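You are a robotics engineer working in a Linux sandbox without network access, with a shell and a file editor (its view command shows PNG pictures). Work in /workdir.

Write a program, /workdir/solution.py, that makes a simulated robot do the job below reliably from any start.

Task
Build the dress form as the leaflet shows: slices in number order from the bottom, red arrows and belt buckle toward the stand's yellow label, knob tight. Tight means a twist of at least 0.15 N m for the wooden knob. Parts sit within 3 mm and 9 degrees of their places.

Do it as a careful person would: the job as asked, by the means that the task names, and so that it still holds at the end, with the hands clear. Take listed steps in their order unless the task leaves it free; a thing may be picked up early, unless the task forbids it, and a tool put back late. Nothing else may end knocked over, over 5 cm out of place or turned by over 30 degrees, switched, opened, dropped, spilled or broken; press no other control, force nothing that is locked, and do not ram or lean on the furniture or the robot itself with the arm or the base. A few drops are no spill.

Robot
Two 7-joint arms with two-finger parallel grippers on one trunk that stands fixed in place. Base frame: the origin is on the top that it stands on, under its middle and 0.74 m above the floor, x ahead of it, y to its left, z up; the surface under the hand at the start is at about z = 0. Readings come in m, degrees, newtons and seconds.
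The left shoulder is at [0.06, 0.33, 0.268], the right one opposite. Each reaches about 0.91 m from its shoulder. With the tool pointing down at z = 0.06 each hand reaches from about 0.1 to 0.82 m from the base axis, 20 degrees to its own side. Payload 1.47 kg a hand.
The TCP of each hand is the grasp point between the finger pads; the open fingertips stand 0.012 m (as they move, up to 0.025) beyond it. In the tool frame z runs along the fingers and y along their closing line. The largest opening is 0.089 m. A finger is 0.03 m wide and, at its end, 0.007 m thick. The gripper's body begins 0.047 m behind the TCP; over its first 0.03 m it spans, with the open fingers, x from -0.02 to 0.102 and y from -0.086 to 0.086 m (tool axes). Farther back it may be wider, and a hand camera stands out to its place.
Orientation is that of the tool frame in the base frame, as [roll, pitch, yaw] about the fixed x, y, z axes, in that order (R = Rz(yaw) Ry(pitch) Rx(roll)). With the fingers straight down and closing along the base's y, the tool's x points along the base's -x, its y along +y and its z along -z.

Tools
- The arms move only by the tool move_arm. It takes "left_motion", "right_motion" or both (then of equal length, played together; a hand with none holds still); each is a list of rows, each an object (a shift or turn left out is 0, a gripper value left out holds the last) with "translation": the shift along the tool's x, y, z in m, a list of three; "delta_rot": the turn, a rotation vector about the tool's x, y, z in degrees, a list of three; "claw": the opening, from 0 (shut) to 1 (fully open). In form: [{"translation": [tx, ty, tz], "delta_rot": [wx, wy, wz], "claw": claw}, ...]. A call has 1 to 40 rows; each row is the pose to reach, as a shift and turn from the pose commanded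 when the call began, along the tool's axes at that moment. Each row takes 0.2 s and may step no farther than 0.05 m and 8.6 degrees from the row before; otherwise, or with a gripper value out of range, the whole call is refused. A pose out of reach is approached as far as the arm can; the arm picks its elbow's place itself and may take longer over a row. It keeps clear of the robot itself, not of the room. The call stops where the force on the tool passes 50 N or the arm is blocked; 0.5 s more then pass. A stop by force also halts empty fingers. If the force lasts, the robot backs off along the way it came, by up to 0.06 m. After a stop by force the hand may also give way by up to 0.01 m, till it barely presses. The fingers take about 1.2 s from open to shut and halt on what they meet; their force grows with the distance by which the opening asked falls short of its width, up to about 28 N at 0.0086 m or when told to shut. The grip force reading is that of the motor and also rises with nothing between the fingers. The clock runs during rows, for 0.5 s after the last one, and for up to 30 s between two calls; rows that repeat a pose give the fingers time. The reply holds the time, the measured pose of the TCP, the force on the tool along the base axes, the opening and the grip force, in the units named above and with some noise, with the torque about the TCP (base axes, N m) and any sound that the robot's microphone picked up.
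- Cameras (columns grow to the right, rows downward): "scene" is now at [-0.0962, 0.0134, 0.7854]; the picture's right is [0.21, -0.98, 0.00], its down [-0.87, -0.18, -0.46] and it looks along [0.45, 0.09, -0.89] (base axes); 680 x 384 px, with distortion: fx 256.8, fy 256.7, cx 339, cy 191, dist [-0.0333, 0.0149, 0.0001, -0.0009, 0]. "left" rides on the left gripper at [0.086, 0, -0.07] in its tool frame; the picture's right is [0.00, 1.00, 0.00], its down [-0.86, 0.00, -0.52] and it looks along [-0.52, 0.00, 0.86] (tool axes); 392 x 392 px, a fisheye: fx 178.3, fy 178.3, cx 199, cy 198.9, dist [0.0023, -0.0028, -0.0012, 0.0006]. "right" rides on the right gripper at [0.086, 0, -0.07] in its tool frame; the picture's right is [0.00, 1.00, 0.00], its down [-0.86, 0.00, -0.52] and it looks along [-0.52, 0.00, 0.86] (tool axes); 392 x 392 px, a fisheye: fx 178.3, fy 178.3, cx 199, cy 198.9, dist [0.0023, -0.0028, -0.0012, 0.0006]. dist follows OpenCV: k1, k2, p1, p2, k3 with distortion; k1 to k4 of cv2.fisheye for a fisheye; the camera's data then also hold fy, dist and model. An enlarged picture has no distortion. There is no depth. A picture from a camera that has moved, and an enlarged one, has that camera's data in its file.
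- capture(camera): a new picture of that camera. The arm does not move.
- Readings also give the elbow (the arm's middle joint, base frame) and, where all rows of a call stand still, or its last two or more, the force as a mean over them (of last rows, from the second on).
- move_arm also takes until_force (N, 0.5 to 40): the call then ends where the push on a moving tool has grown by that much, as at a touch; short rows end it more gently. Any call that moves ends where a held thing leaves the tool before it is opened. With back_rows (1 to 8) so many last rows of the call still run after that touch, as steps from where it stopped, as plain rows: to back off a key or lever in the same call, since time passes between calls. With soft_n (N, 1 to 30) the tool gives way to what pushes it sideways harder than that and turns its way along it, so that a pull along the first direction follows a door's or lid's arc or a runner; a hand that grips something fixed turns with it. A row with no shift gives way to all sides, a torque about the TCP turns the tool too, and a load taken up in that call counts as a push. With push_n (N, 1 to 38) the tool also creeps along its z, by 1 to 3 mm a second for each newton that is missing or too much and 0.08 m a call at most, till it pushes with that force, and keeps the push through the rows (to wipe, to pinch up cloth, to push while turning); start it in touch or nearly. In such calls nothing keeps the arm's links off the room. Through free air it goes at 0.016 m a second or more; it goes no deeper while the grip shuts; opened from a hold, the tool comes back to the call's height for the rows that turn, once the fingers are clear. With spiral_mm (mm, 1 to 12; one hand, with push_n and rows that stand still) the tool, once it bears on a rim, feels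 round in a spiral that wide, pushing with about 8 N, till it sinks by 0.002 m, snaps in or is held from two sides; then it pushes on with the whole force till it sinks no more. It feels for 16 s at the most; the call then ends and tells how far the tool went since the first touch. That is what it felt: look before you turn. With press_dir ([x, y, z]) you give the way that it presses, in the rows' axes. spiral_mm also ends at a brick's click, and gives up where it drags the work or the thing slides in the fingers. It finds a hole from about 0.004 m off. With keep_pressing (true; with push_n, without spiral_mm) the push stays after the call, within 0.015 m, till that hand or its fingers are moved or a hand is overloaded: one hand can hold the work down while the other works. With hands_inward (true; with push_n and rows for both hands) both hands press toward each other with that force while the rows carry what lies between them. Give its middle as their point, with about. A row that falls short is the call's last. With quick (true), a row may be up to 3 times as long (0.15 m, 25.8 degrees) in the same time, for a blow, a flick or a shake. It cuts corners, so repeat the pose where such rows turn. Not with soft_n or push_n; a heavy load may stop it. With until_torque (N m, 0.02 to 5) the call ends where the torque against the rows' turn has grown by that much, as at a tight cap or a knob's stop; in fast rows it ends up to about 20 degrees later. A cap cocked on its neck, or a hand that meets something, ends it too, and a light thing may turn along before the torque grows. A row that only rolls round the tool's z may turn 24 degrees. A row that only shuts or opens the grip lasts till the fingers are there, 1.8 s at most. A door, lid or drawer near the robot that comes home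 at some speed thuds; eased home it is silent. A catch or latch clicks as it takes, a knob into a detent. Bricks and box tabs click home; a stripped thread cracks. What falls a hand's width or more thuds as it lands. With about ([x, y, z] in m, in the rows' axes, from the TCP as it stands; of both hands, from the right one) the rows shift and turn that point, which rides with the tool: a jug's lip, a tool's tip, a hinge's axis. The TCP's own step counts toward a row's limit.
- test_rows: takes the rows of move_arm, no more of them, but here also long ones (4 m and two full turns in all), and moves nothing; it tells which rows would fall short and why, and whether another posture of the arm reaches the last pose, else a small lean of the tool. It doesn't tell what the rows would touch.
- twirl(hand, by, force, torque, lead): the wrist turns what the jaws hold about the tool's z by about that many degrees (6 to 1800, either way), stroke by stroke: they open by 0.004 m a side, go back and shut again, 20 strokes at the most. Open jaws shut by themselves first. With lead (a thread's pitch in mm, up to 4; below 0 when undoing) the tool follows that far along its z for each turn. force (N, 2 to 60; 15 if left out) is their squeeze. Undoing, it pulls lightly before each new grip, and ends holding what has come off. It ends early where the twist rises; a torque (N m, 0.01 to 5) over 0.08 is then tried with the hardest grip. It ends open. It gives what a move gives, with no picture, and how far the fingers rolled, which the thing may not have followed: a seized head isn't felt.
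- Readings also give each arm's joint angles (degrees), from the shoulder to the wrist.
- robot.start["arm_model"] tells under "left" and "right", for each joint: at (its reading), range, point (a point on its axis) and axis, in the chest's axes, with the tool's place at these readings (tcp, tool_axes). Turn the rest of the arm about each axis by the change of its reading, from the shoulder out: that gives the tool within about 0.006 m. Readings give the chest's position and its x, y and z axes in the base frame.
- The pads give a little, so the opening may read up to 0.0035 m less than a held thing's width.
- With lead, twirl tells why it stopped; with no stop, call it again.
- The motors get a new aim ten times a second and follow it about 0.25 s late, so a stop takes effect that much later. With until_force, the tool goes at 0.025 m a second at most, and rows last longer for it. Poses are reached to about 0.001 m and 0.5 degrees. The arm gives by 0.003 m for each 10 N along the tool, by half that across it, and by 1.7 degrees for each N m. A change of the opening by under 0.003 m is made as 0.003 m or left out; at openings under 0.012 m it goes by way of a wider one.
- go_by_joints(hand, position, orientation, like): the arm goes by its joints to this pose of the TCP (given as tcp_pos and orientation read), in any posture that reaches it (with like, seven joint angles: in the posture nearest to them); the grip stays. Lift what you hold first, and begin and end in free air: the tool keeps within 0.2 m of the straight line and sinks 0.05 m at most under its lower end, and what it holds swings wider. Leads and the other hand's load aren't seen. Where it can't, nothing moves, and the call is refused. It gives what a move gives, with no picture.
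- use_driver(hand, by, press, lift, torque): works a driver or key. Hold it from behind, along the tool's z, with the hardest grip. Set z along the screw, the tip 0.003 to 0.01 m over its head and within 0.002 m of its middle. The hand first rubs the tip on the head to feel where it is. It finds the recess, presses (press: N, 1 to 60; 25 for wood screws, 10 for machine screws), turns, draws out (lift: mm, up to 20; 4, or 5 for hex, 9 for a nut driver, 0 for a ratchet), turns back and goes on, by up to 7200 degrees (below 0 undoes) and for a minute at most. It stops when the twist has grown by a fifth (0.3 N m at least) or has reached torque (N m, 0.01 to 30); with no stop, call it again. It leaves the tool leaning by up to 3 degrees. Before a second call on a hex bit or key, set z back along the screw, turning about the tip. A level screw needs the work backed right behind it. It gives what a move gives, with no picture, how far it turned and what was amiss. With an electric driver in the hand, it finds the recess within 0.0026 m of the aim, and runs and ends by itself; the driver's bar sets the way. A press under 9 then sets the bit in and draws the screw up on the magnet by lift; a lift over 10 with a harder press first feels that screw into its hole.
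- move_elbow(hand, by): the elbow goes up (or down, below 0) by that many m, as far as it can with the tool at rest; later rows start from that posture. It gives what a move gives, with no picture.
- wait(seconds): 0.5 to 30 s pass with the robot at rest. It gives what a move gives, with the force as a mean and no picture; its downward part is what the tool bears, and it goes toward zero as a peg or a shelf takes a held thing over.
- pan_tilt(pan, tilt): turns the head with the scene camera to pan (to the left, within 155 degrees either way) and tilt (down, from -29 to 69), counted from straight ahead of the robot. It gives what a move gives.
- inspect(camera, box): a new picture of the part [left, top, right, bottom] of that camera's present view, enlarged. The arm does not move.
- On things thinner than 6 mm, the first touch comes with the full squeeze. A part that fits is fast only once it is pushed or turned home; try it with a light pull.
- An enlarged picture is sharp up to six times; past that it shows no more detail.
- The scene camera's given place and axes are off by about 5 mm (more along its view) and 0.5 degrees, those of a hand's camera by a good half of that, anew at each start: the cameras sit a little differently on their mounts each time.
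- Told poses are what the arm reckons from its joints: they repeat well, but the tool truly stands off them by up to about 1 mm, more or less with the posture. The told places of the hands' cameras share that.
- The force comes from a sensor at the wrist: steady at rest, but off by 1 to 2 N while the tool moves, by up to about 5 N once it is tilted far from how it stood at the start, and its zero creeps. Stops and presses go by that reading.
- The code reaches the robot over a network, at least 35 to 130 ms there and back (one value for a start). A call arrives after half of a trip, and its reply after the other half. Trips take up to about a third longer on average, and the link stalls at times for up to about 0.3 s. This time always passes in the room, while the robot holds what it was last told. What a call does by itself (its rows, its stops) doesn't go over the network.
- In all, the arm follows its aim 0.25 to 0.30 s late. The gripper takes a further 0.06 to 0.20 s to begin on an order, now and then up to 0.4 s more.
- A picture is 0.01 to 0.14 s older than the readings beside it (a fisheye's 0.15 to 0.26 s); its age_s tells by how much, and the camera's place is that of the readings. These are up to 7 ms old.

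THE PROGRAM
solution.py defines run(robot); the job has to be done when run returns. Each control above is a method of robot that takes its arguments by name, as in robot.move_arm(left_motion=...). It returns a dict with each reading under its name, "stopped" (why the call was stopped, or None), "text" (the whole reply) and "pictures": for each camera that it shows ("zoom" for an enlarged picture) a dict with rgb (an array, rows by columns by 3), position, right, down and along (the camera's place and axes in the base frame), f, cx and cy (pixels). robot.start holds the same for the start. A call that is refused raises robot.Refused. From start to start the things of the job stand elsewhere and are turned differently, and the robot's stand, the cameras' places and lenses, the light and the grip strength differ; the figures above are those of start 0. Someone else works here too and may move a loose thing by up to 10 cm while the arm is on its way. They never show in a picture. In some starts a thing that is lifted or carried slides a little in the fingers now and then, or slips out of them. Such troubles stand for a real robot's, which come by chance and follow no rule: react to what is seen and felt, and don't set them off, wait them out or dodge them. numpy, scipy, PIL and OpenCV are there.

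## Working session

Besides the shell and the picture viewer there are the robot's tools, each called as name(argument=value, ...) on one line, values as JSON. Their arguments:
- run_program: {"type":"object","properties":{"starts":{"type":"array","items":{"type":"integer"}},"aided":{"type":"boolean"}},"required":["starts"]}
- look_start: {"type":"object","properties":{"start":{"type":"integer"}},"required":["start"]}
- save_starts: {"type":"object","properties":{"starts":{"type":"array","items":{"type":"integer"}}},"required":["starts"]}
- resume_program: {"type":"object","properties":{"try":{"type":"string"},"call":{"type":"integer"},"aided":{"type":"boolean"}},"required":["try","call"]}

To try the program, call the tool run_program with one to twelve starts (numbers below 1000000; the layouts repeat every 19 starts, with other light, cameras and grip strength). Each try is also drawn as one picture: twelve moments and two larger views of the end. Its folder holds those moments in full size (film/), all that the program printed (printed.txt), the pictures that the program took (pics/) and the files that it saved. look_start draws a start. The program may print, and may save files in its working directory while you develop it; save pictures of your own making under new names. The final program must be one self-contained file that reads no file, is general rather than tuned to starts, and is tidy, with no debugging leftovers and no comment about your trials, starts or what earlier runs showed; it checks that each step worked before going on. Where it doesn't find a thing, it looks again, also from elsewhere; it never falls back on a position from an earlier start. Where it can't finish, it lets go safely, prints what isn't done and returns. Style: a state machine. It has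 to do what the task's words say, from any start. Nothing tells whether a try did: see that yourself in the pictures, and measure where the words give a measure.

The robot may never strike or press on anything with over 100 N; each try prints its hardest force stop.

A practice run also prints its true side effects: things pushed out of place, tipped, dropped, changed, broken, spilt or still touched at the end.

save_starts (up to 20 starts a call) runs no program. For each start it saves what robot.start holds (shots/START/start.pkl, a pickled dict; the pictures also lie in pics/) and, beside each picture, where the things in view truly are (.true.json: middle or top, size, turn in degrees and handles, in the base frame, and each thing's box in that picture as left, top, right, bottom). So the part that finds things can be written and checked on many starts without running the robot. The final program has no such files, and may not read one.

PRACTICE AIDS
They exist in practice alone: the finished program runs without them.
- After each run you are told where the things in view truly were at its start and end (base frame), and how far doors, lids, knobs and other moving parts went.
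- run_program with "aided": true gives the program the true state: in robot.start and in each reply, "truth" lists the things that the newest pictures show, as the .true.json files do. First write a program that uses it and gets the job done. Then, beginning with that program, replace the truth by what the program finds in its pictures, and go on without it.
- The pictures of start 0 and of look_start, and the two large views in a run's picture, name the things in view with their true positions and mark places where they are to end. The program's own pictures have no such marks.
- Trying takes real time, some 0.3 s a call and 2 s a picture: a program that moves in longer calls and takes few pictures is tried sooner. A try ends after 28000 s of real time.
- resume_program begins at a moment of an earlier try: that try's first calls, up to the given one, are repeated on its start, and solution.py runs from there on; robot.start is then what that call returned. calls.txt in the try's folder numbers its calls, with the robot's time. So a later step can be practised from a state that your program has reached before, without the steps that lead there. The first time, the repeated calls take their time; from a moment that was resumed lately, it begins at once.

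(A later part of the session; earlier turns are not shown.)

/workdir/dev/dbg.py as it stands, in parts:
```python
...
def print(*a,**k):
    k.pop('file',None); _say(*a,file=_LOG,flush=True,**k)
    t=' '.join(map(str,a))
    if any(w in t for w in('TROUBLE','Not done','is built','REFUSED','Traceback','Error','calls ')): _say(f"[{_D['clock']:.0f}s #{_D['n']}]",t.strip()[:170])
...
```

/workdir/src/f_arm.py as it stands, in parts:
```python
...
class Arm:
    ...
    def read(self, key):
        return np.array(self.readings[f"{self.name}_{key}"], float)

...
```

```bash
cd /workdir; for s in 13 11 6 15 3 9; do echo $s $(stat -c %y runs/019_start$s/first.pkl | cut -c12-19) $(stat -c %y runs/019_start$s/log.txt | cut -c12-19); done
cat > dev/lg.sh <<'E'
#!/bin/bash
# lg.sh run from_call to_call
awk -v a=$2 -v b=$3 '{ if (match($0,/#[0-9]+/)) n=substr($0,RSTART+1,RLENGTH-1)+0; if (n>=a && n<=b) print }' /workdir/runs/$1/log.txt | sed 's/stopped in row.*/STOP/; s/move_arm//; s/until_force/uf/; s/  */ /g; s/np.float32//g' | cut -c1-${4:-140}
E
chmod +x dev/lg.sh; dev/lg.sh 019_start11 238 290; dev/lg.sh 019_start11 322 345
```

```text
13 23:23:59 00:07:54
11 23:24:25 00:04:10
6 23:23:59 23:58:27
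15 23:24:27 23:58:23
3 23:23:59 23:37:59
9 23:24:00 00:00:46
 #238 find_on_post belt q0.50 [286. -29.5 128.7] y-89.6 t0.2 moved [0.1 0.6 0.7] [-0. -0.2 -0. ] ERR [1. 0.5 0.7] y0 t0
[394s #238] plan slice 6 a0
 grip right lean 38 head 55
[399s #240] hover slice 6 a0
 #244 observe True q0.92 [172.3 66.6 6.9] y-125.5 t0.0 ERR [1.5 0.1 0.9] y-0 t0
 final [172.4 66.6 6.9] y-125.5 t0.0 q0.92 ERR [1.6 0.2 0.9] y-0 t0
[407s #244] pick slice 6 a0
 #247 right {'uf': 6} F[-0.1, -0.1, 0.1] T[0.03, -0.01, -0.02] w0.0648 
 #250 right {} F[0.0, -0.1, 0.0] T[0.03, 0.01, -0.03] w0.0307 load [172.5 67. 72. ] y-125.6 t0.1 STOP
 TROUBLE the right hand was stopped (STOP
[417s #250] recover slice 6 a1
[422s #254] survey slice 6 a1
 choker q0.87 [ 34.7 -215.2 1.6] y-8.3 t0.0 ERR [-2.3 10.8 1.1] y-0 t0
 slice 10 q0.87 [293.2 103.5 5.5] y-98.2 t0.0 ERR [-2.8 8.5 -0.5] y-1 t0
 knob q0.89 [ 111.3 -141.3 2.3] y-0.1 t0.0 ERR [-3.7 9.7 1.8] y-0 t0
 slice 8 q0.91 [309.5 245.9 5.5] y-90.5 t0.0 ERR [-2.5 8.9 -0.5] y1 t0
 slice 9 q0.93 [ 387.3 -144.7 5.5] y-71.4 t0.0 ERR [-3.6 10.6 -0.5] y1 t0
 slice 7 q0.96 [ 387.4 -249. 5.5] y-102.8 t0.0 ERR [-3.5 10.9 -0.5] y1 t0
 neck q0.95 [432. 322.9 5.5] y154.8 t0.0 ERR [-3. 8.9 -0.5] y-3 t0
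 slice 6 q0.93 [171.4 76.7 5.5] y-124.8 t0.0 ERR [-2.5 8.2 -0.5] y1 t0
 stand [285.4 -29.4 6. ] y-89.6 t0.0 missing []
[428s #267] inspect slice 6 a1
 #270 observe True q0.91 [173. 68.9 7.8] y-126.2 t0.0 ERR [-0.8 0.5 1.8] y-0 t0
[438s #270] plan slice 6 a1
 grip right lean 38 head 54
[444s #272] hover slice 6 a1
 #275 observe True q0.92 [174.6 68.5 6.4] y-125.8 t0.0 ERR [0.8 0.1 0.4] y0 t0
[452s #275] plan slice 6 a1
 grip right lean 40 head 49
[452s #275] hover slice 6 a1
 #277 observe True q0.92 [174.5 68.8 6.6] y-126.1 t0.0 ERR [0.7 0.4 0.6] y-0 t0
 final [174.6 68.7 6.6] y-125.7 t0.0 q0.92 ERR [0.8 0.3 0.6] y0 t0
[454s #277] pick slice 6 a1
 #280 right {'uf': 6} F[0.1, -0.1, 0.0] T[0.03, 0.01, -0.03] w0.0648 
 width 0.0488 expected 0.0486
[464s #283] carry_to_post slice 6 a1
 #287 measure_load slice 6 q0.70 [288.2 -29.7 289.5] y-89.7 t0.1 moved [-0. 0.7 0.7] [ 0. -0. -0.] ERR [1.2 0.3 0.5] y0 t0
[469s #287] thread slice 6 a1
 #322 find_on_post slice 7 q0.82 [288.3 -29.9 164.6] y-90.3 t0.1 moved [0.1 0.5 0.6] [-0. 0.1 -0.7] ERR [2.3 0.1 0.6] y-0 t0
[522s #322] plan slice 8 a0
 grip left lean 38 head 90
[526s #324] hover slice 8 a0
 #327 observe True q0.92 [311.6 237.9 7.2] y-91.3 t0.0 ERR [-0.4 1. 1.2] y-0 t0
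 final [311.6 237.9 7.2] y-91.3 t0.0 q0.92 ERR [-0.4 1. 1.2] y-0 t0
[532s #327] pick slice 8 a0
 #330 left {'uf': 6} F[-0.2, -0.4, 0.6] T[0.06, 0.0, -0.03] w0.074 
 TROUBLE the fingers did not close on slice 8 as they should
[538s #331] recover slice 8 a1
[543s #335] inspect slice 8 a1
 #340 observe False None
[549s #340] lost slice 8 a1
[549s #340] survey slice 8 a2
 choker q0.87 [ 34.8 -215.2 1.7] y-4.5 t0.0 ERR [-2.2 10.8 1.2] y0 t0
 slice 10 q0.87 [293.3 103.5 5.5] y-98.3 t0.0 ERR [-2.7 8.5 -0.5] y-1 t0
 knob q0.89 [ 111.3 -141.4 2.2] y-0.1 t0.0 ERR [-3.7 9.6 1.7] y-0 t0
 slice 9 q0.94 [ 387.3 -144.8 5.5] y-71.4 t0.0 ERR [-3.6 10.6 -0.5] y1 t0
 neck q0.95 [431.9 322.8 5.5] y-23.1 t0.0 ERR [-3.1 8.8 -0.5] y-1 t0
 slice 8 q0.92 [237.9 176.7 5.5] y-96.7 t0.0 ERR [-3. 8.2 -0.5] y0 t0
 stand [288.1 -29.9 6. ] y-89.6 t0.0 missing []
```

```bash
cd /workdir; dev/lg.sh 019_start11 470 710 125 | grep -v "^ [a-z]* q0\| slice.* q0.*ERR" | awk 'NR<60 || NR>130' | head -120
```

```text
 #473 locate_post neck q0.70 [287.8 -29.8 236.6] y-89.6 t0.1 moved [-0.1 1.8 0.6] [-0. -0.1 0. ] ERR [1.8 0.2 1.6] y0 t0
[748s #473] inspect choker a0
 #477 observe True q0.72 [ 38.5 -224.8 0.8] y0.5 t0.0 ERR [1.5 1.2 0.3] y-0 t0
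[754s #477] plan choker a0
 grip right lean 35 head 61
[754s #477] hover choker a0
 #481 observe True q0.75 [ 38.2 -224.8 0.5] y0.7 t0.0 ERR [1.2 1.2 0. ] y0 t0
[761s #481] plan choker a0
[761s #481] plan choker a0
 grip right lean 38 head 61
[761s #481] hover choker a0
 #485 observe True q0.74 [ 38.5 -224.7 0.8] y1.4 t0.0 ERR [1.5 1.3 0.3] y0 t0
 final [ 38.4 -224.7 0.7] y3.2 t0.0 q0.75 ERR [1.4 1.3 0.2] y-0 t0
[770s #485] pick choker a0
 #488 right {'uf': 6} F[0.6, -0.1, -0.6] T[-0.02, 0.11, -0.07] w0.0507 
 #490 right {} F[0.7, 0.0, -0.7] T[-0.05, 0.12, -0.08] w0.0 load [ 37.7 -225.4 13.6] y1.4 t0.1 STOP
 TROUBLE the right hand was stopped (STOP
[777s #490] recover choker a1
[783s #494] survey choker a1
 stand [287.8 -29.8 6. ] y-89.6 t0.0 missing []
[788s #507] inspect choker a1
 #511 observe False None
[796s #511] lost choker a1
[796s #511] survey choker a2
 stand [287.8 -29.8 6. ] y-89.6 t0.0 missing []
[803s #524] inspect choker a2
 #528 observe False None
[811s #528] lost choker a2
[811s #528] survey choker a3
 stand [287.8 -29.8 6. ] y-89.6 t0.0 missing []
[819s #541] inspect choker a3
 #545 observe False None
[827s #545] lost choker a3
[827s #545] survey choker a4
 stand [287.8 -29.8 6. ] y-89.6 t0.0 missing []
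[834s #558] inspect choker a4
 #562 observe False None
[842s #562] lost choker a4
[842s #562] survey choker a5
 stand [287.8 -29.8 6. ] y-89.6 t0.0 missing []
[850s #575] inspect choker a5
 #579 observe False None
[858s #579] lost choker a5
[858s #579] survey choker a6
 stand [287.8 -29.8 6. ] y-89.6 t0.0 missing []
[866s #592] inspect choker a6
 #596 observe False None
[874s #596] lost choker a6
[874s #596] survey choker a7
 stand [287.8 -29.8 6. ] y-89.6 t0.0 missing []
[881s #609] inspect choker a7
 #613 observe False None
[889s #613] lost choker a7
[889s #613] survey choker a8
 stand [287.8 -29.8 6. ] y-89.6 t0.0 missing []
[897s #626] inspect choker a8
 #630 observe False None
[905s #630] lost choker a8
[905s #630] survey choker a9
```

```bash
cd /workdir; dev/lg.sh 019_start9 128 150 | head -24; dev/lg.sh 019_start9 405 440 | head -30;  dev/lg.sh 019_start13 450 462; dev/lg.sh 019_start6 372 384
```

```text
 #131 right {'uf': 4} F[0.0, -0.1, -0.5] T[-0.01, 0.0, 0.03] w0.0556 load [335. -80.1 248.9] y-89.7 t0.2 
[224s #131] lower slice 3 a0
 #132 right {'soft_n': 2} F[0.7, -0.4, -0.8] T[0.05, -0.01, 0.06] w0.0556 load [334.8 -80.3 98.6] y-89.7 t0.2 
 #133 right {'uf': 5} F[0.0, -0.5, 0.5] T[0.0, -0.01, 0.04] w0.0556 load [335.4 -80.3 92.8] y-89.7 t0.2 STOP
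[230s #133] release slice 3 a0
[233s #136] check slice 3 a0
 #137 find_on_post slice 3 q0.76 [334.8 -79.7 92.4] y-89.9 t0.1 moved [-0.7 -0.3 0.4] [ 0.1 0. -0.3] ERR [-1.2 0.3 0.4] y0 t0
[233s #137] plan slice 4 a0
 grip right lean 35 head -7
[233s #137] hover slice 4 a0
 #141 observe True q0.80 [229.8 34.7 6.7] y173.1 t0.0 ERR [-1.4 -0.3 0.7] y0 t0
 final [229.8 34.7 6.7] y173.1 t0.0 q0.80 ERR [-1.4 -0.3 0.7] y0 t0
[240s #141] pick slice 4 a0
 #143 right {} F[0.0, -0.1, 0.0] T[0.01, -0.01, 0.01] w0.0677 STOP
 TROUBLE the right hand was stopped (STOP
[242s #143] recover slice 4 a1
[246s #147] inspect slice 4 a1
 #149 observe True q0.78 [229.8 34.7 6.5] y173.1 t0.0 ERR [-1.4 -0.3 0.5] y0 t0
[248s #149] plan slice 4 a1
 grip left lean 35 head -7
[658s #405] check slice 10 a0
 #406 find_on_post slice 10 q0.85 [336.5 -81.2 217.7] y-89.7 t0.0 moved [-0.1 -0.2 -0.3] [-0. -0. -0.1] ERR [ 0.5 -1.2 0.7] y0 t0
[658s #406] inspect neck a0
 #409 observe True q0.96 [490.9 220.8 5.7] y109.6 t20.3 ERR [ 0.4 -0.2 1.1] y2 t20
[662s #409] plan neck a0
 grip left lean 20 head 21
[662s #409] hover neck a0
 #411 observe True q1.00 [491.7 220.7 6.2] y109.8 t20.3 ERR [ 1.1 -0.3 1.6] y2 t20
 final [490.8 220.3 5.3] y109.8 t20.8 q0.98 ERR [ 0.3 -0.5 0.7] y2 t20
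[666s #411] pick neck a0
 #414 left {'uf': 6} F[-0.1, -0.7, -0.2] T[0.11, 0.01, -0.04] w0.0412 
 width 0.0248 expected 0.025
[675s #417] carry_to_post neck a0
 #419 left {} F[-0.1, -0.7, 0.0] T[0.1, -0.01, -0.01] w0.0 load [335.3 -79.6 351.3] y90.1 t0.2 STOP
 heard: thud
 TROUBLE the left hand was stopped (STOP
[680s #419] recover neck a1
[685s #423] survey neck a1
 choker q0.81 [ 284.5 -425.1 5.5] y-6.6 t0.0 ERR [-10.5 -7.1 -1. ] y-0 t0
 knob q0.85 [ 120. -233.1 0.3] y-0.1 t0.0 ERR [-8. -5.1 -0.2] y0 t0
 neck q1.00 [345. -10.3 5.5] y-12.2 t0.0 ERR [ -9. -10.3 -0.5] y-0 t180
 stand [336.5 -81.2 6. ] y-89.6 t0.0 missing []
[688s #435] inspect neck a1
 #438 observe True q1.00 [353. -0.7 7.4] y-11.9 t0.0 ERR [-1. -0.7 1.4] y0 t180
[698s #438] plan neck a1
 grip left lean 28 head 78
[706s #440] hover neck a1
[728s #452] check slice 9 a0
 #453 find_on_post slice 9 q0.80 [285.5 70.7 199.1] y-91.4 t0.1 moved [ 0.1 -0.5 -0.9] [-0. 0.1 0.3] ERR [-0.5 0.7 0.1] y-0 t0
[728s #453] plan slice 10 a0
 grip right lean 0 head 82
[728s #453] hover slice 10 a0
 #457 observe True q0.85 [295.5 195.5 5.8] y-97.1 t0.0 ERR [-0.5 0.5 -0.2] y-0 t0
 final [295.5 195.6 5.8] y-97.1 t0.0 q0.85 ERR [-0.5 0.6 -0.2] y-0 t0
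[736s #457] pick slice 10 a0
 #460 right {'uf': 6} F[0.4, -0.5, -0.2] T[0.07, 0.05, -0.01] w0.0564 
 TROUBLE the hand met something on its way to slice 10
[740s #460] recover slice 10 a1
[608s #372] check slice 9 a0
 #373 find_on_post slice 9 q0.81 [285.6 70. 199. ] y-89.8 t0.0 moved [-0.2 -0.1 -1. ] [-0. -0. 0.5] ERR [-0.4 -0. -0. ] y0 t0
[608s #373] plan slice 10 a0
 grip right lean 0 head 83
[608s #373] hover slice 10 a0
 #377 observe True q0.84 [295.6 194.3 5.6] y-96.9 t0.0 ERR [-0.4 -0.7 -0.4] y0 t0
 final [295.6 194.2 5.5] y-96.9 t0.0 q0.84 ERR [-0.4 -0.8 -0.5] y0 t0
[615s #377] pick slice 10 a0
 #380 right {'uf': 6} F[-0.1, -0.3, 0.2] T[0.04, -0.02, 0.01] w0.0568 
 TROUBLE the hand met something on its way to slice 10
[620s #380] recover slice 10 a1
[624s #384] inspect slice 10 a1
```

```bash
cd /workdir; ls runs/019_start9/pics | wc -l;  ls runs/019_start9/pics | grep png | sed -n 1,40p | tr '\n' ' '; echo; ls runs/019_start9/film; python - <<'E'
import glob,json
for f in sorted(glob.glob('/workdir/runs/019_start9/pics/*.json'))[40:44]: print(f,open(f).read()[:300])
E
sed -n 138,146p runs/019_start9/calls.txt
```

```text
194
000_left.png 000_right.png 000_scene.png 008_zoom.png 009_zoom.png 010_zoom.png 011_zoom.png 012_zoom.png 013_zoom.png 014_zoom.png 015_zoom.png 016_zoom.png 017_zoom.png 020_zoom.png 022_zoom.png 025_zoom.png 027_zoom.png 032_zoom.png 038_zoom.png 043_zoom.png 049_zoom.png 055_zoom.png 060_zoom.png 062_zoom.png 068_zoom.png 074_zoom.png 086_zoom.png 099_zoom.png 106_zoom.png 122_zoom.png 140_zoom.png 145_zoom.png 156_zoom.png 167_zoom.png 171_zoom.png 178_zoom.png 180_zoom.png 186_zoom.png 197_zoom.png 209_zoom.png 
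00_0s.png
01_41s.png
02_77s.png
03_99s.png
04_141s.png
05_203s.png
06_284s.png
07_395s.png
08_544s.png
09_638s.png
10_748s.png
11_849s.png
/workdir/runs/019_start9/pics/215_zoom.json {"position": [0.3322, -0.1588, 0.1332], "right": [0.067, -0.9977, 0.0032], "down": [-0.3594, -0.0211, 0.9329], "along": [-0.9307, -0.0636, -0.36], "f": 549.2, "cx": 205.9, "cy": 489.5, "age_s": 0.212}
/workdir/runs/019_start9/pics/226_zoom.json {"position": [0.335, -0.2014, 0.3228], "right": [-0.9999, -0.0119, -0.0019], "down": [-0.0061, 0.3612, 0.9325], "along": [-0.0105, 0.9324, -0.3613], "f": 590.8, "cx": 203.3, "cy": 112.4, "age_s": 0.195}
/workdir/runs/019_start9/pics/238_zoom.json {"position": [0.3369, -0.2322, 0.2468], "right": [-0.9999, -0.0115, -0.0015], "down": [-0.0056, 0.3617, 0.9323], "along": [-0.0102, 0.9322, -0.3617], "f": 733.9, "cx": 193.6, "cy": 432.1, "age_s": 0.199}
/workdir/runs/019_start9/pics/243_zoom.json {"position": [0.2989, 0.3433, 0.1408], "right": [1.0, -0.0001, -0.0017], "down": [0.0008, -0.8088, 0.5882], "along": [-0.0014, -0.5882, -0.8088], "f": 567.9, "cx": 190.5, "cy": 206.3, "age_s": 0.233}
138 239.5 s move_arm
139 239.6 s inspect
140 241.0 s move_arm
141 242.0 s move_arm
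142 242.8 s move_arm
143 244.3 s move_arm
144 245.9 s move_arm
145 246.0 s inspect
146 248.1 s move_arm
```

```bash
cd /workdir; wc -l src/*.py; cat src/a_head.py src/b_shapes.py
```

```text
  101 src/a_head.py
   98 src/b_shapes.py
  120 src/c_view.py
  132 src/d_find.py
  157 src/e_room.py
  213 src/f_arm.py
   96 src/g_bench.py
  104 src/h_grips.py
  556 src/i_job.py
 1577 total
"""Builds the dress form of the leaflet: slices, belt, neck, choker and knob on the stand's post.

Lengths are in metres and angles in degrees. A pose is a 4 x 4 matrix. A part's frame has its
origin under the middle of its hole, z up, and its arrow or buckle toward -y.
"""
from contextlib import suppress
from dataclasses import dataclass
from itertools import product

import cv2
import numpy as np
from scipy import ndimage
from scipy.spatial.transform import Rotation

# ---------------------------------------------------------------------------------- poses

UP = np.array([0.0, 0.0, 1.0])
FLIPPED = np.diag([1.0, -1.0, -1.0, 1.0])
norm = np.linalg.norm
inv = np.linalg.inv


def turn(axis, degrees):
    return Rotation.from_euler(axis, degrees, degrees=True).as_matrix()


def frame(position=(0, 0, 0), rotation=np.eye(3)):
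    pose = np.eye(4)
    pose[:3, :3], pose[:3, 3] = rotation, position
    return pose


def level(position, yaw):
    return frame(position, turn("z", yaw))


def twist(vector):
    """The pose of a shift (three values) and a rotation vector in radians (three more)."""
    return frame(vector[:3], Rotation.from_rotvec(vector[3:6]).as_matrix())


def rotation_vector(pose):
    return Rotation.from_matrix(pose[..., :3, :3]).as_rotvec()


def carry(pose, points):
    return np.asarray(points, float) @ pose[:3, :3].T + pose[:3, 3]


def shifted(pose, offset):
    return frame(offset) @ pose


def at_height(pose, z):
    return shifted(pose, UP * (z - pose[2, 3]))


def between(start, end, share):
    swing = Rotation.from_rotvec(share * rotation_vector(inv(start) @ end)).as_matrix()
    return frame(start[:3, 3] + share * (end - start)[:3, 3], start[:3, :3] @ swing)


def distance(a, b):
    return norm((a - b)[:3, 3])


def angle(a, b):
    return np.degrees(norm(rotation_vector(inv(a) @ b)))


def stations(path, step=0.05, degrees=15):
    """The path's poses, with others in between so that none is far from the next."""
    poses = [path[0]]
    for last, pose in zip(path, path[1:]):
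        count = max(1, int(np.ceil(max(distance(last, pose) / step, angle(last, pose) / degrees))))
        poses += [between(last, pose, k / count) for k in range(1, count + 1)]
    return poses


def yaw_of(pose):
    return np.degrees(np.arctan2(pose[1, 0] - pose[0, 1], pose[0, 0] + pose[1, 1]))


def tilt_of(pose):
    return np.degrees(np.arccos(np.clip(pose[2, 2], -1, 1)))


def wrap(degrees, period=360):
    return (degrees + period / 2) % period - period / 2


def hand_axes(heading, lean):
    """Fingers down, the camera toward `heading`, and the wrist leaning to the camera's side."""
    return turn("z", heading) @ turn("y", lean) @ FLIPPED[:3, :3]


def camera_pose(picture):
    axes = np.transpose([picture["right"], picture["down"], picture["along"]])
    return frame(picture["position"], Rotation.from_matrix(axes).as_matrix())


# ---------------------------------------------------------------------------------- the parts

SLICE_HEIGHT = 0.018
BOARD_HEIGHT = 0.006
POST_HEIGHT = 0.263
POST_SHOULDER = 0.248
POST_RADIUS = 0.007
THREAD_LENGTH = 0.006
THREAD_PITCH_MM = 1.0


def oval(half_length, front, back, z, power=2.3):
    """A superellipse round the hole that reaches `front` toward -y and `back` toward +y."""
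    around = np.linspace(0, 2 * np.pi, 48, endpoint=False)
    x, y = (np.sign(v) * abs(v) ** (2 / power) for v in (np.cos(around), np.sin(around)))
    return np.column_stack([half_length * x, (back + front) / 2 * y + (back - front) / 2, np.full(48, z)])


def circle(radius, z):
    return oval(radius, radius, radius, z, 2)


def oblong(half_length, half_width, z, y=0.0):
    return np.array([(i * half_length, y + j * half_width, z) for i in (-1, 1) for j in (-1, 1)])


@dataclass(eq=False)
class Shape:
    """`outlines` are convex sets of points, each with the tone that is stronger inside than outside.

    `seat` is the height of the part's place above the stand's foot, and `symmetry` the smallest
    turn about its axis that leaves it the same.
    """
    name: str
    body: np.ndarray
    outlines: list
    seat: float = 0.0
    symmetry: int = 360
    number: int = 0

    @property
    def middle(self):
        return (self.body.min(0) + self.body.max(0)) / 2

    @property
    def size(self):
        return np.ptp(self.body, axis=0)


# Half length, front and back of each slice's top; most slices begin as the one under them ends.
TOPS = {1: (0.0438, 0.0263, 0.0303), 2: (0.0428, 0.0253, 0.0313), 3: (0.0388, 0.0238, 0.0278),
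        4: (0.0328, 0.0233, 0.0233), 5: (0.0285, 0.0195, 0.0195), 6: (0.0343, 0.0253, 0.0233),
        7: (0.0383, 0.0328, 0.0248), 8: (0.0408, 0.0278, 0.0238), 9: (0.0448, 0.0203, 0.0203),
        10: (0.0238, 0.0173, 0.0173)}
BOTTOMS = {**{number + 1: top for number, top in TOPS.items()},
           1: (0.0413, 0.0253, 0.0273), 5: TOPS[5], 6: (0.0318, 0.0225, 0.0225)}


def block(name, top, others, seat, **more):
    """A wooden part with a slot for the post."""
    slot = oblong(0.00725, 0.00375, top[0, 2])
    return Shape(name, np.vstack([top, *others]), [(top, "wood"), (slot, "dark")], seat, **more)


def ring(name, outer, wall, height, tone, seat, power=2.3, **more):
    top, inner = oval(*outer, height, power), oval(*np.subtract(outer, wall), height, power)
    body = np.vstack([top, oval(*outer, 0, power)])
    return Shape(name, body, [(body, tone), (top, "wood"), (inner, "hollow")], seat, **more)


def plain(name, faces, tone, **more):
    return Shape(name, np.vstack(faces), [(np.vstack(faces), tone)], **more)


def entry_height(shape):
    """The height above the stand's foot at which a part that is lowered may catch on an edge."""
    if shape in GOES_ROUND:
        return GOES_ROUND[shape].seat + GOES_ROUND[shape].size[2]
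    return POST_HEIGHT if shape is KNOB else POST_SHOULDER


SLICES = [block(f"slice {number}", oval(*top, SLICE_HEIGHT), [oval(*BOTTOMS[number], 0)],
                0.032 + SLICE_HEIGHT * number, number=number) for number, top in TOPS.items()]
BELT = ring("belt", (0.0336, 0.0246, 0.0246), 0.004, 0.012, "brown", SLICES[4].seat)
NECK = block("neck", oval(0.0125, 0.012, 0.012, 0.02), [oval(0.0125, 0.012, 0.012, 0)], 0.23, symmetry=180)
CHOKER = ring("choker", (0.0174,) * 3, 0.0035, 0.009, "gold", NECK.seat, power=2, symmetry=0)
KNOB = plain("knob", [circle(0.0118, 0), circle(0.0128, 0.017), circle(0.0134, 0.026), circle(0.012, 0.0285),
                      circle(0.0076, 0.031)], "brown", seat=0.25 + THREAD_LENGTH, symmetry=0)
ORDER = [*SLICES[:5], BELT, *SLICES[5:], NECK, CHOKER, KNOB]
GOES_ROUND = {BELT: SLICES[4], CHOKER: NECK}

LABEL = oblong(0.0237, 0.0114, 0.0156, -0.0405)
FOOT = np.vstack([circle(0.0598, 0), circle(0.0585, 0.013)])
STAND = Shape("stand", FOOT, [(LABEL, "gold"), (FOOT, "dark")])
BOARD = plain("board", [oblong(0.35, 0.14, BOARD_HEIGHT)], "dark")
LEAFLET = plain("leaflet", [oblong(0.21, 0, 0), oblong(0.21, 0, 0.265, 0.153)], "light")
```

```bash
cd /workdir; cat src/c_view.py src/d_find.py
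```

```text
# ---------------------------------------------------------------------------------- pictures

MOUNT_SPREAD = (0.003, 0.003, 0.005, 0.006, 0.006, 0.006)
LYING_LOOSE = (0.01, 0.01, 0.004, 0.15, 0.15, 0.3)
LYING_FLAT = (0.01, 0.01, 1e-5, 1e-4, 1e-4, 0.3)
IN_THE_FINGERS = (0.0015, 0.0015, 0.0015, 0.04, 0.06, 0.03)
ON_THE_THREAD = (0.001, 0.001, 0.004, 0.01, 0.01, 0.01)
ON_THE_POST = (0.002, 0.002, 0.002, 0.01, 0.01, 0.1)


class View:
    """An enlarged picture, which is free of distortion, as maps of the tones that mark the parts."""

    def __init__(self, picture, eye):
        self.told, self.eye = camera_pose(picture), eye
        self.focal, self.centre = picture["f"], np.array([picture["cx"], picture["cy"]])
        red, green, blue = cv2.split(cv2.GaussianBlur(picture["rgb"] / eye.cast, (0, 0), 0.8).astype(np.float32))
        self.height, self.width = red.shape
        self.tones = {"wood": (red + green - 2 * blue) / 200, "hollow": (2 * blue - red - green) / 200,
                      "light": (red + green) / 300, "dark": -(red + green) / 300,
                      "brown": 2 * np.log((red + 10) / (green + 10)), "gold": np.log((green + 10) / (blue + 10))}

    @property
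    def pose(self):
        return self.told @ self.eye.correction

    def project(self, points, pose=None):
        seen = carry(inv(self.pose if pose is None else pose), points)
        return self.focal * seen[..., :2] / np.maximum(seen[..., 2:], 0.01) + self.centre

    def on_plane(self, pixels, plane):
        """Where the pixels' rays meet the xy plane of a pose, in that pose's frame."""
        camera = inv(plane) @ self.pose
        rays = np.insert((np.asarray(pixels) - self.centre) / self.focal, 2, 1, axis=-1) @ camera[:3, :3].T
        return camera[:3, 3] - rays * camera[2, 3] / rays[..., 2:]

    def holds(self, pixels, margin=0):
        return ((pixels >= margin) & (pixels <= np.array([self.width, self.height]) - 1 - margin)).all(-1)

    def sample(self, tone, pixels):
        return ndimage.map_coordinates(self.tones[tone], [pixels[..., 1], pixels[..., 0]], order=1, mode="nearest")

    def pixel_size(self, position):
        return carry(inv(self.pose), position)[2] / self.focal

    def edges(self, points, pose, tone, reach):
        """Searches across a convex outline for its edge.

        Gives points of the outline in the part's frame, the outline's normals in the picture, the
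        pixels at which the tone falls most, and by how much it does.
        """
        pixels = self.project(carry(pose, points))
        hull = cv2.convexHull(pixels.astype(np.float32), returnPoints=False)[:, 0]
        first, second = hull, np.roll(hull, -1)
        sides = pixels[second] - pixels[first]
        lengths = np.maximum(norm(sides, axis=1), 1e-6)
        count = 72 if len(points) > 8 else 28
        along = (np.arange(count) + 0.5) * lengths.sum() / count
        side = np.searchsorted(np.cumsum(lengths), along)
        share = ((np.cumsum(lengths)[side] - along) / lengths[side])[:, None]
        spots = share * points[first[side]] + (1 - share) * points[second[side]]
        normals = (sides / lengths[:, None])[side] @ np.array([[0, -1], [1, 0]])
        reach = max(2.5, reach / self.pixel_size(pose[:3, 3]))
        blur = max(0.7, 0.0003 / self.pixel_size(pose[:3, 3]))
        steps = np.arange(-reach - 3 * blur, reach + 3 * blur, 0.5)
        origins = self.project(carry(pose, spots))
        profiles = self.sample(tone, origins[:, None] + steps[:, None] * normals[:, None])
        falls = -ndimage.gaussian_filter1d(profiles, 2 * blur, order=1) * 8 * blur
        best = np.where(abs(steps) <= reach, falls * (1 - 0.3 * (steps / reach) ** 2), -np.inf).argmax(1)
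        before, peak, after = (falls[np.arange(count), best + k] for k in (-1, 0, 1))
        bend = np.minimum(before + after - 2 * peak, -1e-9)
        found = origins + (steps[best] + np.clip(0.25 * (before - after) / bend, -0.5, 0.5))[:, None] * normals
        return spots, normals, found, np.where(self.holds(found, 2), peak, 0)


def outline_misses(shape, views, pose, reach):
    """Finds the shape's edges near this pose; gives a function for how far other poses miss them."""
    found = [(view, *view.edges(points, pose, tone, reach)) for view in views for points, tone in shape.outlines]
    weights = np.concatenate([fall > max(0.04, 0.3 * np.percentile(fall, 75)) for *_, fall in found])

    def misses(other, correction=np.eye(4)):
        return np.concatenate([((view.project(carry(other, spots), view.pose @ correction) - pixels) * normals).sum(1)
                               * view.pixel_size(pose[:3, 3]) for view, spots, normals, pixels, _ in found])

    return misses, weights


def refine(shape, views, pose, spread, reaches=(0.004, 0.002, 0.001), eye=None):
    """Fits the shape's pose to its edges; gives the pose and the share of the edges that agree.

    `spread` tells how far each of the six coordinates may be off (m, radians). With `eye`, that
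    camera's place on its mount is fitted too.
    """
    spread = np.array([*spread, *(MOUNT_SPREAD if eye else ())])
    start, mount, total = pose, eye.correction if eye else None, np.zeros(len(spread))
    middle = frame(shape.middle)

    def moved(change):
        return start @ middle @ twist(change[:6] * spread[:6]) @ inv(middle)

    for reach in reaches:
        misses, weights = outline_misses(shape, views, pose, reach)

        def residuals(change):
            correction = inv(eye.correction) @ mount @ twist(change[6:] * spread[6:]) if eye else np.eye(4)
            return misses(moved(change), correction)

        for _ in range(3):
            miss = residuals(total)
            slopes = np.transpose([(residuals(total + 0.01 * unit) - miss) / 0.01 for unit in np.eye(len(total))])
            trust = weights / (1 + (3 * miss / reach) ** 2) ** 2 / (0.0005 + 0.2 * reach) ** 2
            total -= np.linalg.solve(slopes.T * trust @ slopes + np.eye(len(total)), slopes.T * trust @ miss + total)
        pose = moved(total)
        if eye:
            eye.correction = mount @ twist(total[6:] * spread[6:])
    misses, weights = outline_misses(shape, views, pose, 0.002)
    tolerance = max(0.0005, views[0].pixel_size(pose[:3, 3]))
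    return pose, np.mean(weights & (abs(misses(pose)) < tolerance))


# ---------------------------------------------------------------------------------- finding things

def glyph(number):
    """The number as it is printed on a slice, in pixels of 0.5 mm."""
    sheet = np.zeros((200, 300), np.uint8)
    cv2.putText(sheet, str(number), (30, 150), cv2.FONT_HERSHEY_SIMPLEX, 5, 255, 18 if number < 10 else 20)
    x, y, width, height = cv2.boundingRect(sheet)
    size = {1: (10, 23), 10: (22, 15)}.get(number, (16, 23))
    small = cv2.resize(sheet[y:y + height, x:x + width], size, interpolation=cv2.INTER_AREA)
    pads = [((whole - part) // 2, (whole - part + 1) // 2) for whole, part in zip((27, 24), small.shape)]
    return cv2.GaussianBlur(np.pad(small, pads).astype(np.float32), (0, 0), 1)


GLYPHS = {number: glyph(number) for number in TOPS}


def number_match(view, shape, pose):
    """How well the print beside the slot matches the slice's number, up to 1."""
    x, y = np.meshgrid(np.arange(-14.5, 15) * 0.0005, np.arange(16, -17, -1) * 0.0005)
    spots = np.dstack([x - shape.outlines[0][0][:, 0].max() / 2 - 0.003, y, np.full(x.shape, SLICE_HEIGHT)])
    patch = view.sample("dark", view.project(carry(pose, spots)))
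    patch[spots[..., 0] > -0.0085] = np.percentile(patch, 25)
    return cv2.matchTemplate(patch, GLYPHS[shape.number], cv2.TM_CCOEFF_NORMED).max()


def buckle_gold(views, pose):
    """How golden the belt is where its buckle should be."""
    spots = carry(pose, [(x, -y, z) for x in (-0.003, 0, 0.003) for y in (0.0255, 0.0265) for z in (0.004, 0.007, 0.01)])
    return max(np.percentile(view.sample("gold", view.project(spots)), 80) for view in views)


def patches(view, mask, z):
    """For each patch of the mask: its outline, and the middle, size and yaw of its box at height z."""
    mask = cv2.morphologyEx(mask.astype(np.uint8), cv2.MORPH_OPEN, np.ones((2, 2), np.uint8))
    mask = cv2.morphologyEx(mask, cv2.MORPH_CLOSE, np.ones((3, 3), np.uint8))
    for contour in cv2.findContours(mask, cv2.RETR_EXTERNAL, cv2.CHAIN_APPROX_NONE)[0]:
        hull = cv2.convexHull(contour)[:, 0]
        if len(hull) < 4 or not view.holds(hull, 1).all():
            continue
        points = view.on_plane(hull, frame((0, 0, z)))[:, :2]
        moments = cv2.moments(1000 * points.astype(np.float32))
        if 200 < moments["m00"] < 8000:
            yaw = np.degrees(np.arctan2(2 * moments["mu11"], moments["mu20"] - moments["mu02"])) / 2
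            middle = np.array([moments["m10"], moments["m01"]]) / moments["m00"] / 1000
            yield contour, middle, np.ptp(points @ turn("z", yaw)[:2, :2], axis=0), yaw


def resting(shape, middle, yaw, roll=0):
    """The pose of a part that lies about there, upright or rolled onto its side."""
    height = 0.004 + shape.size[1 if roll % 180 else 2] / 2
    return level((*middle, height), yaw) @ frame(rotation=turn("x", roll)) @ frame(-shape.middle)


def guesses(view):
    """For each patch of a part's colour, the shapes and rough poses that might explain it."""
    wood, brown, gold = (view.tones[tone] for tone in ("wood", "brown", "gold"))
    red = (brown > 1.0) & (wood > 0.15)
    tan = (gold > 0.1) & (gold < 0.55) & (brown > -0.25) & (wood > 0.16)
    for contour, middle, (length, width), yaw in patches(view, tan | red, 0.022):
        inside = cv2.fillConvexPoly(np.zeros(red.shape, np.uint8), cv2.convexHull(contour), 1) > 0
        rows, columns = np.nonzero(red & inside)
        if len(rows) >= 4 and 0.04 < length < 0.11:
            arrow = view.on_plane((np.median(columns), np.median(rows)), frame((0, 0, 0.022)))[:2] - middle
            facing = np.degrees(np.arctan2(arrow[1], arrow[0])) + 90
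            yield [(shape, resting(shape, middle, facing)) for shape in SLICES
                   if 0.75 < 2 * TOPS[shape.number][0] / length < 1.3]
        elif len(rows) < 4 and length < 0.055 and width > 0.017:
            rows, columns = np.nonzero(inside & (wood > 0.8 * np.percentile(wood[inside], 90)))
            top = view.on_plane((columns.mean(), rows.mean()), frame((0, 0, 0.023)))[:2]
            yield [(NECK, resting(NECK, top, heading)) for heading in range(0, 180, 45)]
    for _, middle, (length, width), yaw in patches(view, (gold > 0.55) & (brown < 0.8), 0.014):
        if 0.028 < length < 0.06:
            yield [(CHOKER, resting(CHOKER, middle, 0))] + [
                (STAND, level((*middle, BOARD_HEIGHT), heading) @ frame(LABEL.mean(0) * (0, -1, 0)))
                for heading in (yaw, yaw + 180) if width < 0.03]
    for _, middle, (length, width), yaw in patches(view, (brown > 0.42) & (gold < 0.55) & (wood < 0.7), 0.014):
        if 0.055 < length < 0.095 and width > 0.035:
            yield [(BELT, resting(BELT, middle, yaw + heading)) for heading in (0, -25, 25)]
        elif 0.02 < length < 0.06 and width > 0.018:
            yield knob_guesses(middle)


def knob_guesses(middle):
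    return [(KNOB, resting(KNOB, middle, 0))] + [(KNOB, resting(KNOB, middle, yaw, 85)) for yaw in range(0, 360, 45)]


@dataclass
class Sighting:
    shape: Shape
    pose: np.ndarray
    score: float

    @property
    def place(self):
        return carry(self.pose, self.shape.middle)

    @property
    def sure(self):
        return self.score > {STAND: 0.3, KNOB: 0.42, BELT: 0.45, NECK: 0.72}.get(self.shape, 0.58)


def fit(shape, views, pose):
    """The sighting of a part that rests near this pose. A slice scores by its number too."""
    spread = {KNOB: (0.005, 0.005, 0.005, 0.05, 0.3, 0.05), STAND: LYING_FLAT}.get(shape, LYING_LOOSE)
    pose, score = refine(shape, views, pose, spread, (0.007, 0.004, 0.002, 0.001))
    if shape.number:
        score = min(1, score / 0.8) * max(number_match(view, shape, pose) for view in views)
    if shape is BELT:
        pose = max((pose, pose @ level((0, 0, 0), 180)), key=lambda way: buckle_gold(views, way))
    return Sighting(shape, pose, score)


def find_parts(view):
    sightings = [max((fit(shape, [view], pose) for shape, pose in options), key=lambda sighting: sighting.score)
                 for options in guesses(view) if options]
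    return [sighting for sighting in sightings if sighting.sure]


def find_sheet(view, shape, xs, ys):
    """The pose of a large oblong that faces the robot, by the contrast along its near and side edges."""
    (corners, tone), = shape.outlines
    corners = np.unique(corners, axis=0)[[0, 1, 3, 2]]
    edge = np.vstack([np.linspace(a, b, 20, endpoint=False) for a, b in zip(corners, np.roll(corners, -1, 0))])
    rim = 0.012 * (edge - shape.middle) / shape.size.max() * 2
    places = np.array([(x, y, 0) for x in xs for y in ys])
    inner, outer = (view.sample(tone, view.project(places[:, None] + (edge + side * rim) @ turn("z", -90).T))
                    for side in (-1, 1))
    near = edge[:, 1] < corners[:, 1].max()
    best = places[np.clip(inner - outer, -0.05, 0.05)[:, near].sum(1).argmax()]
    return refine(shape, [view], level(best, -90), (0.01, 0.01, 1e-5, 1e-4, 1e-4, 0.03), (0.015, 0.008))[0]
```

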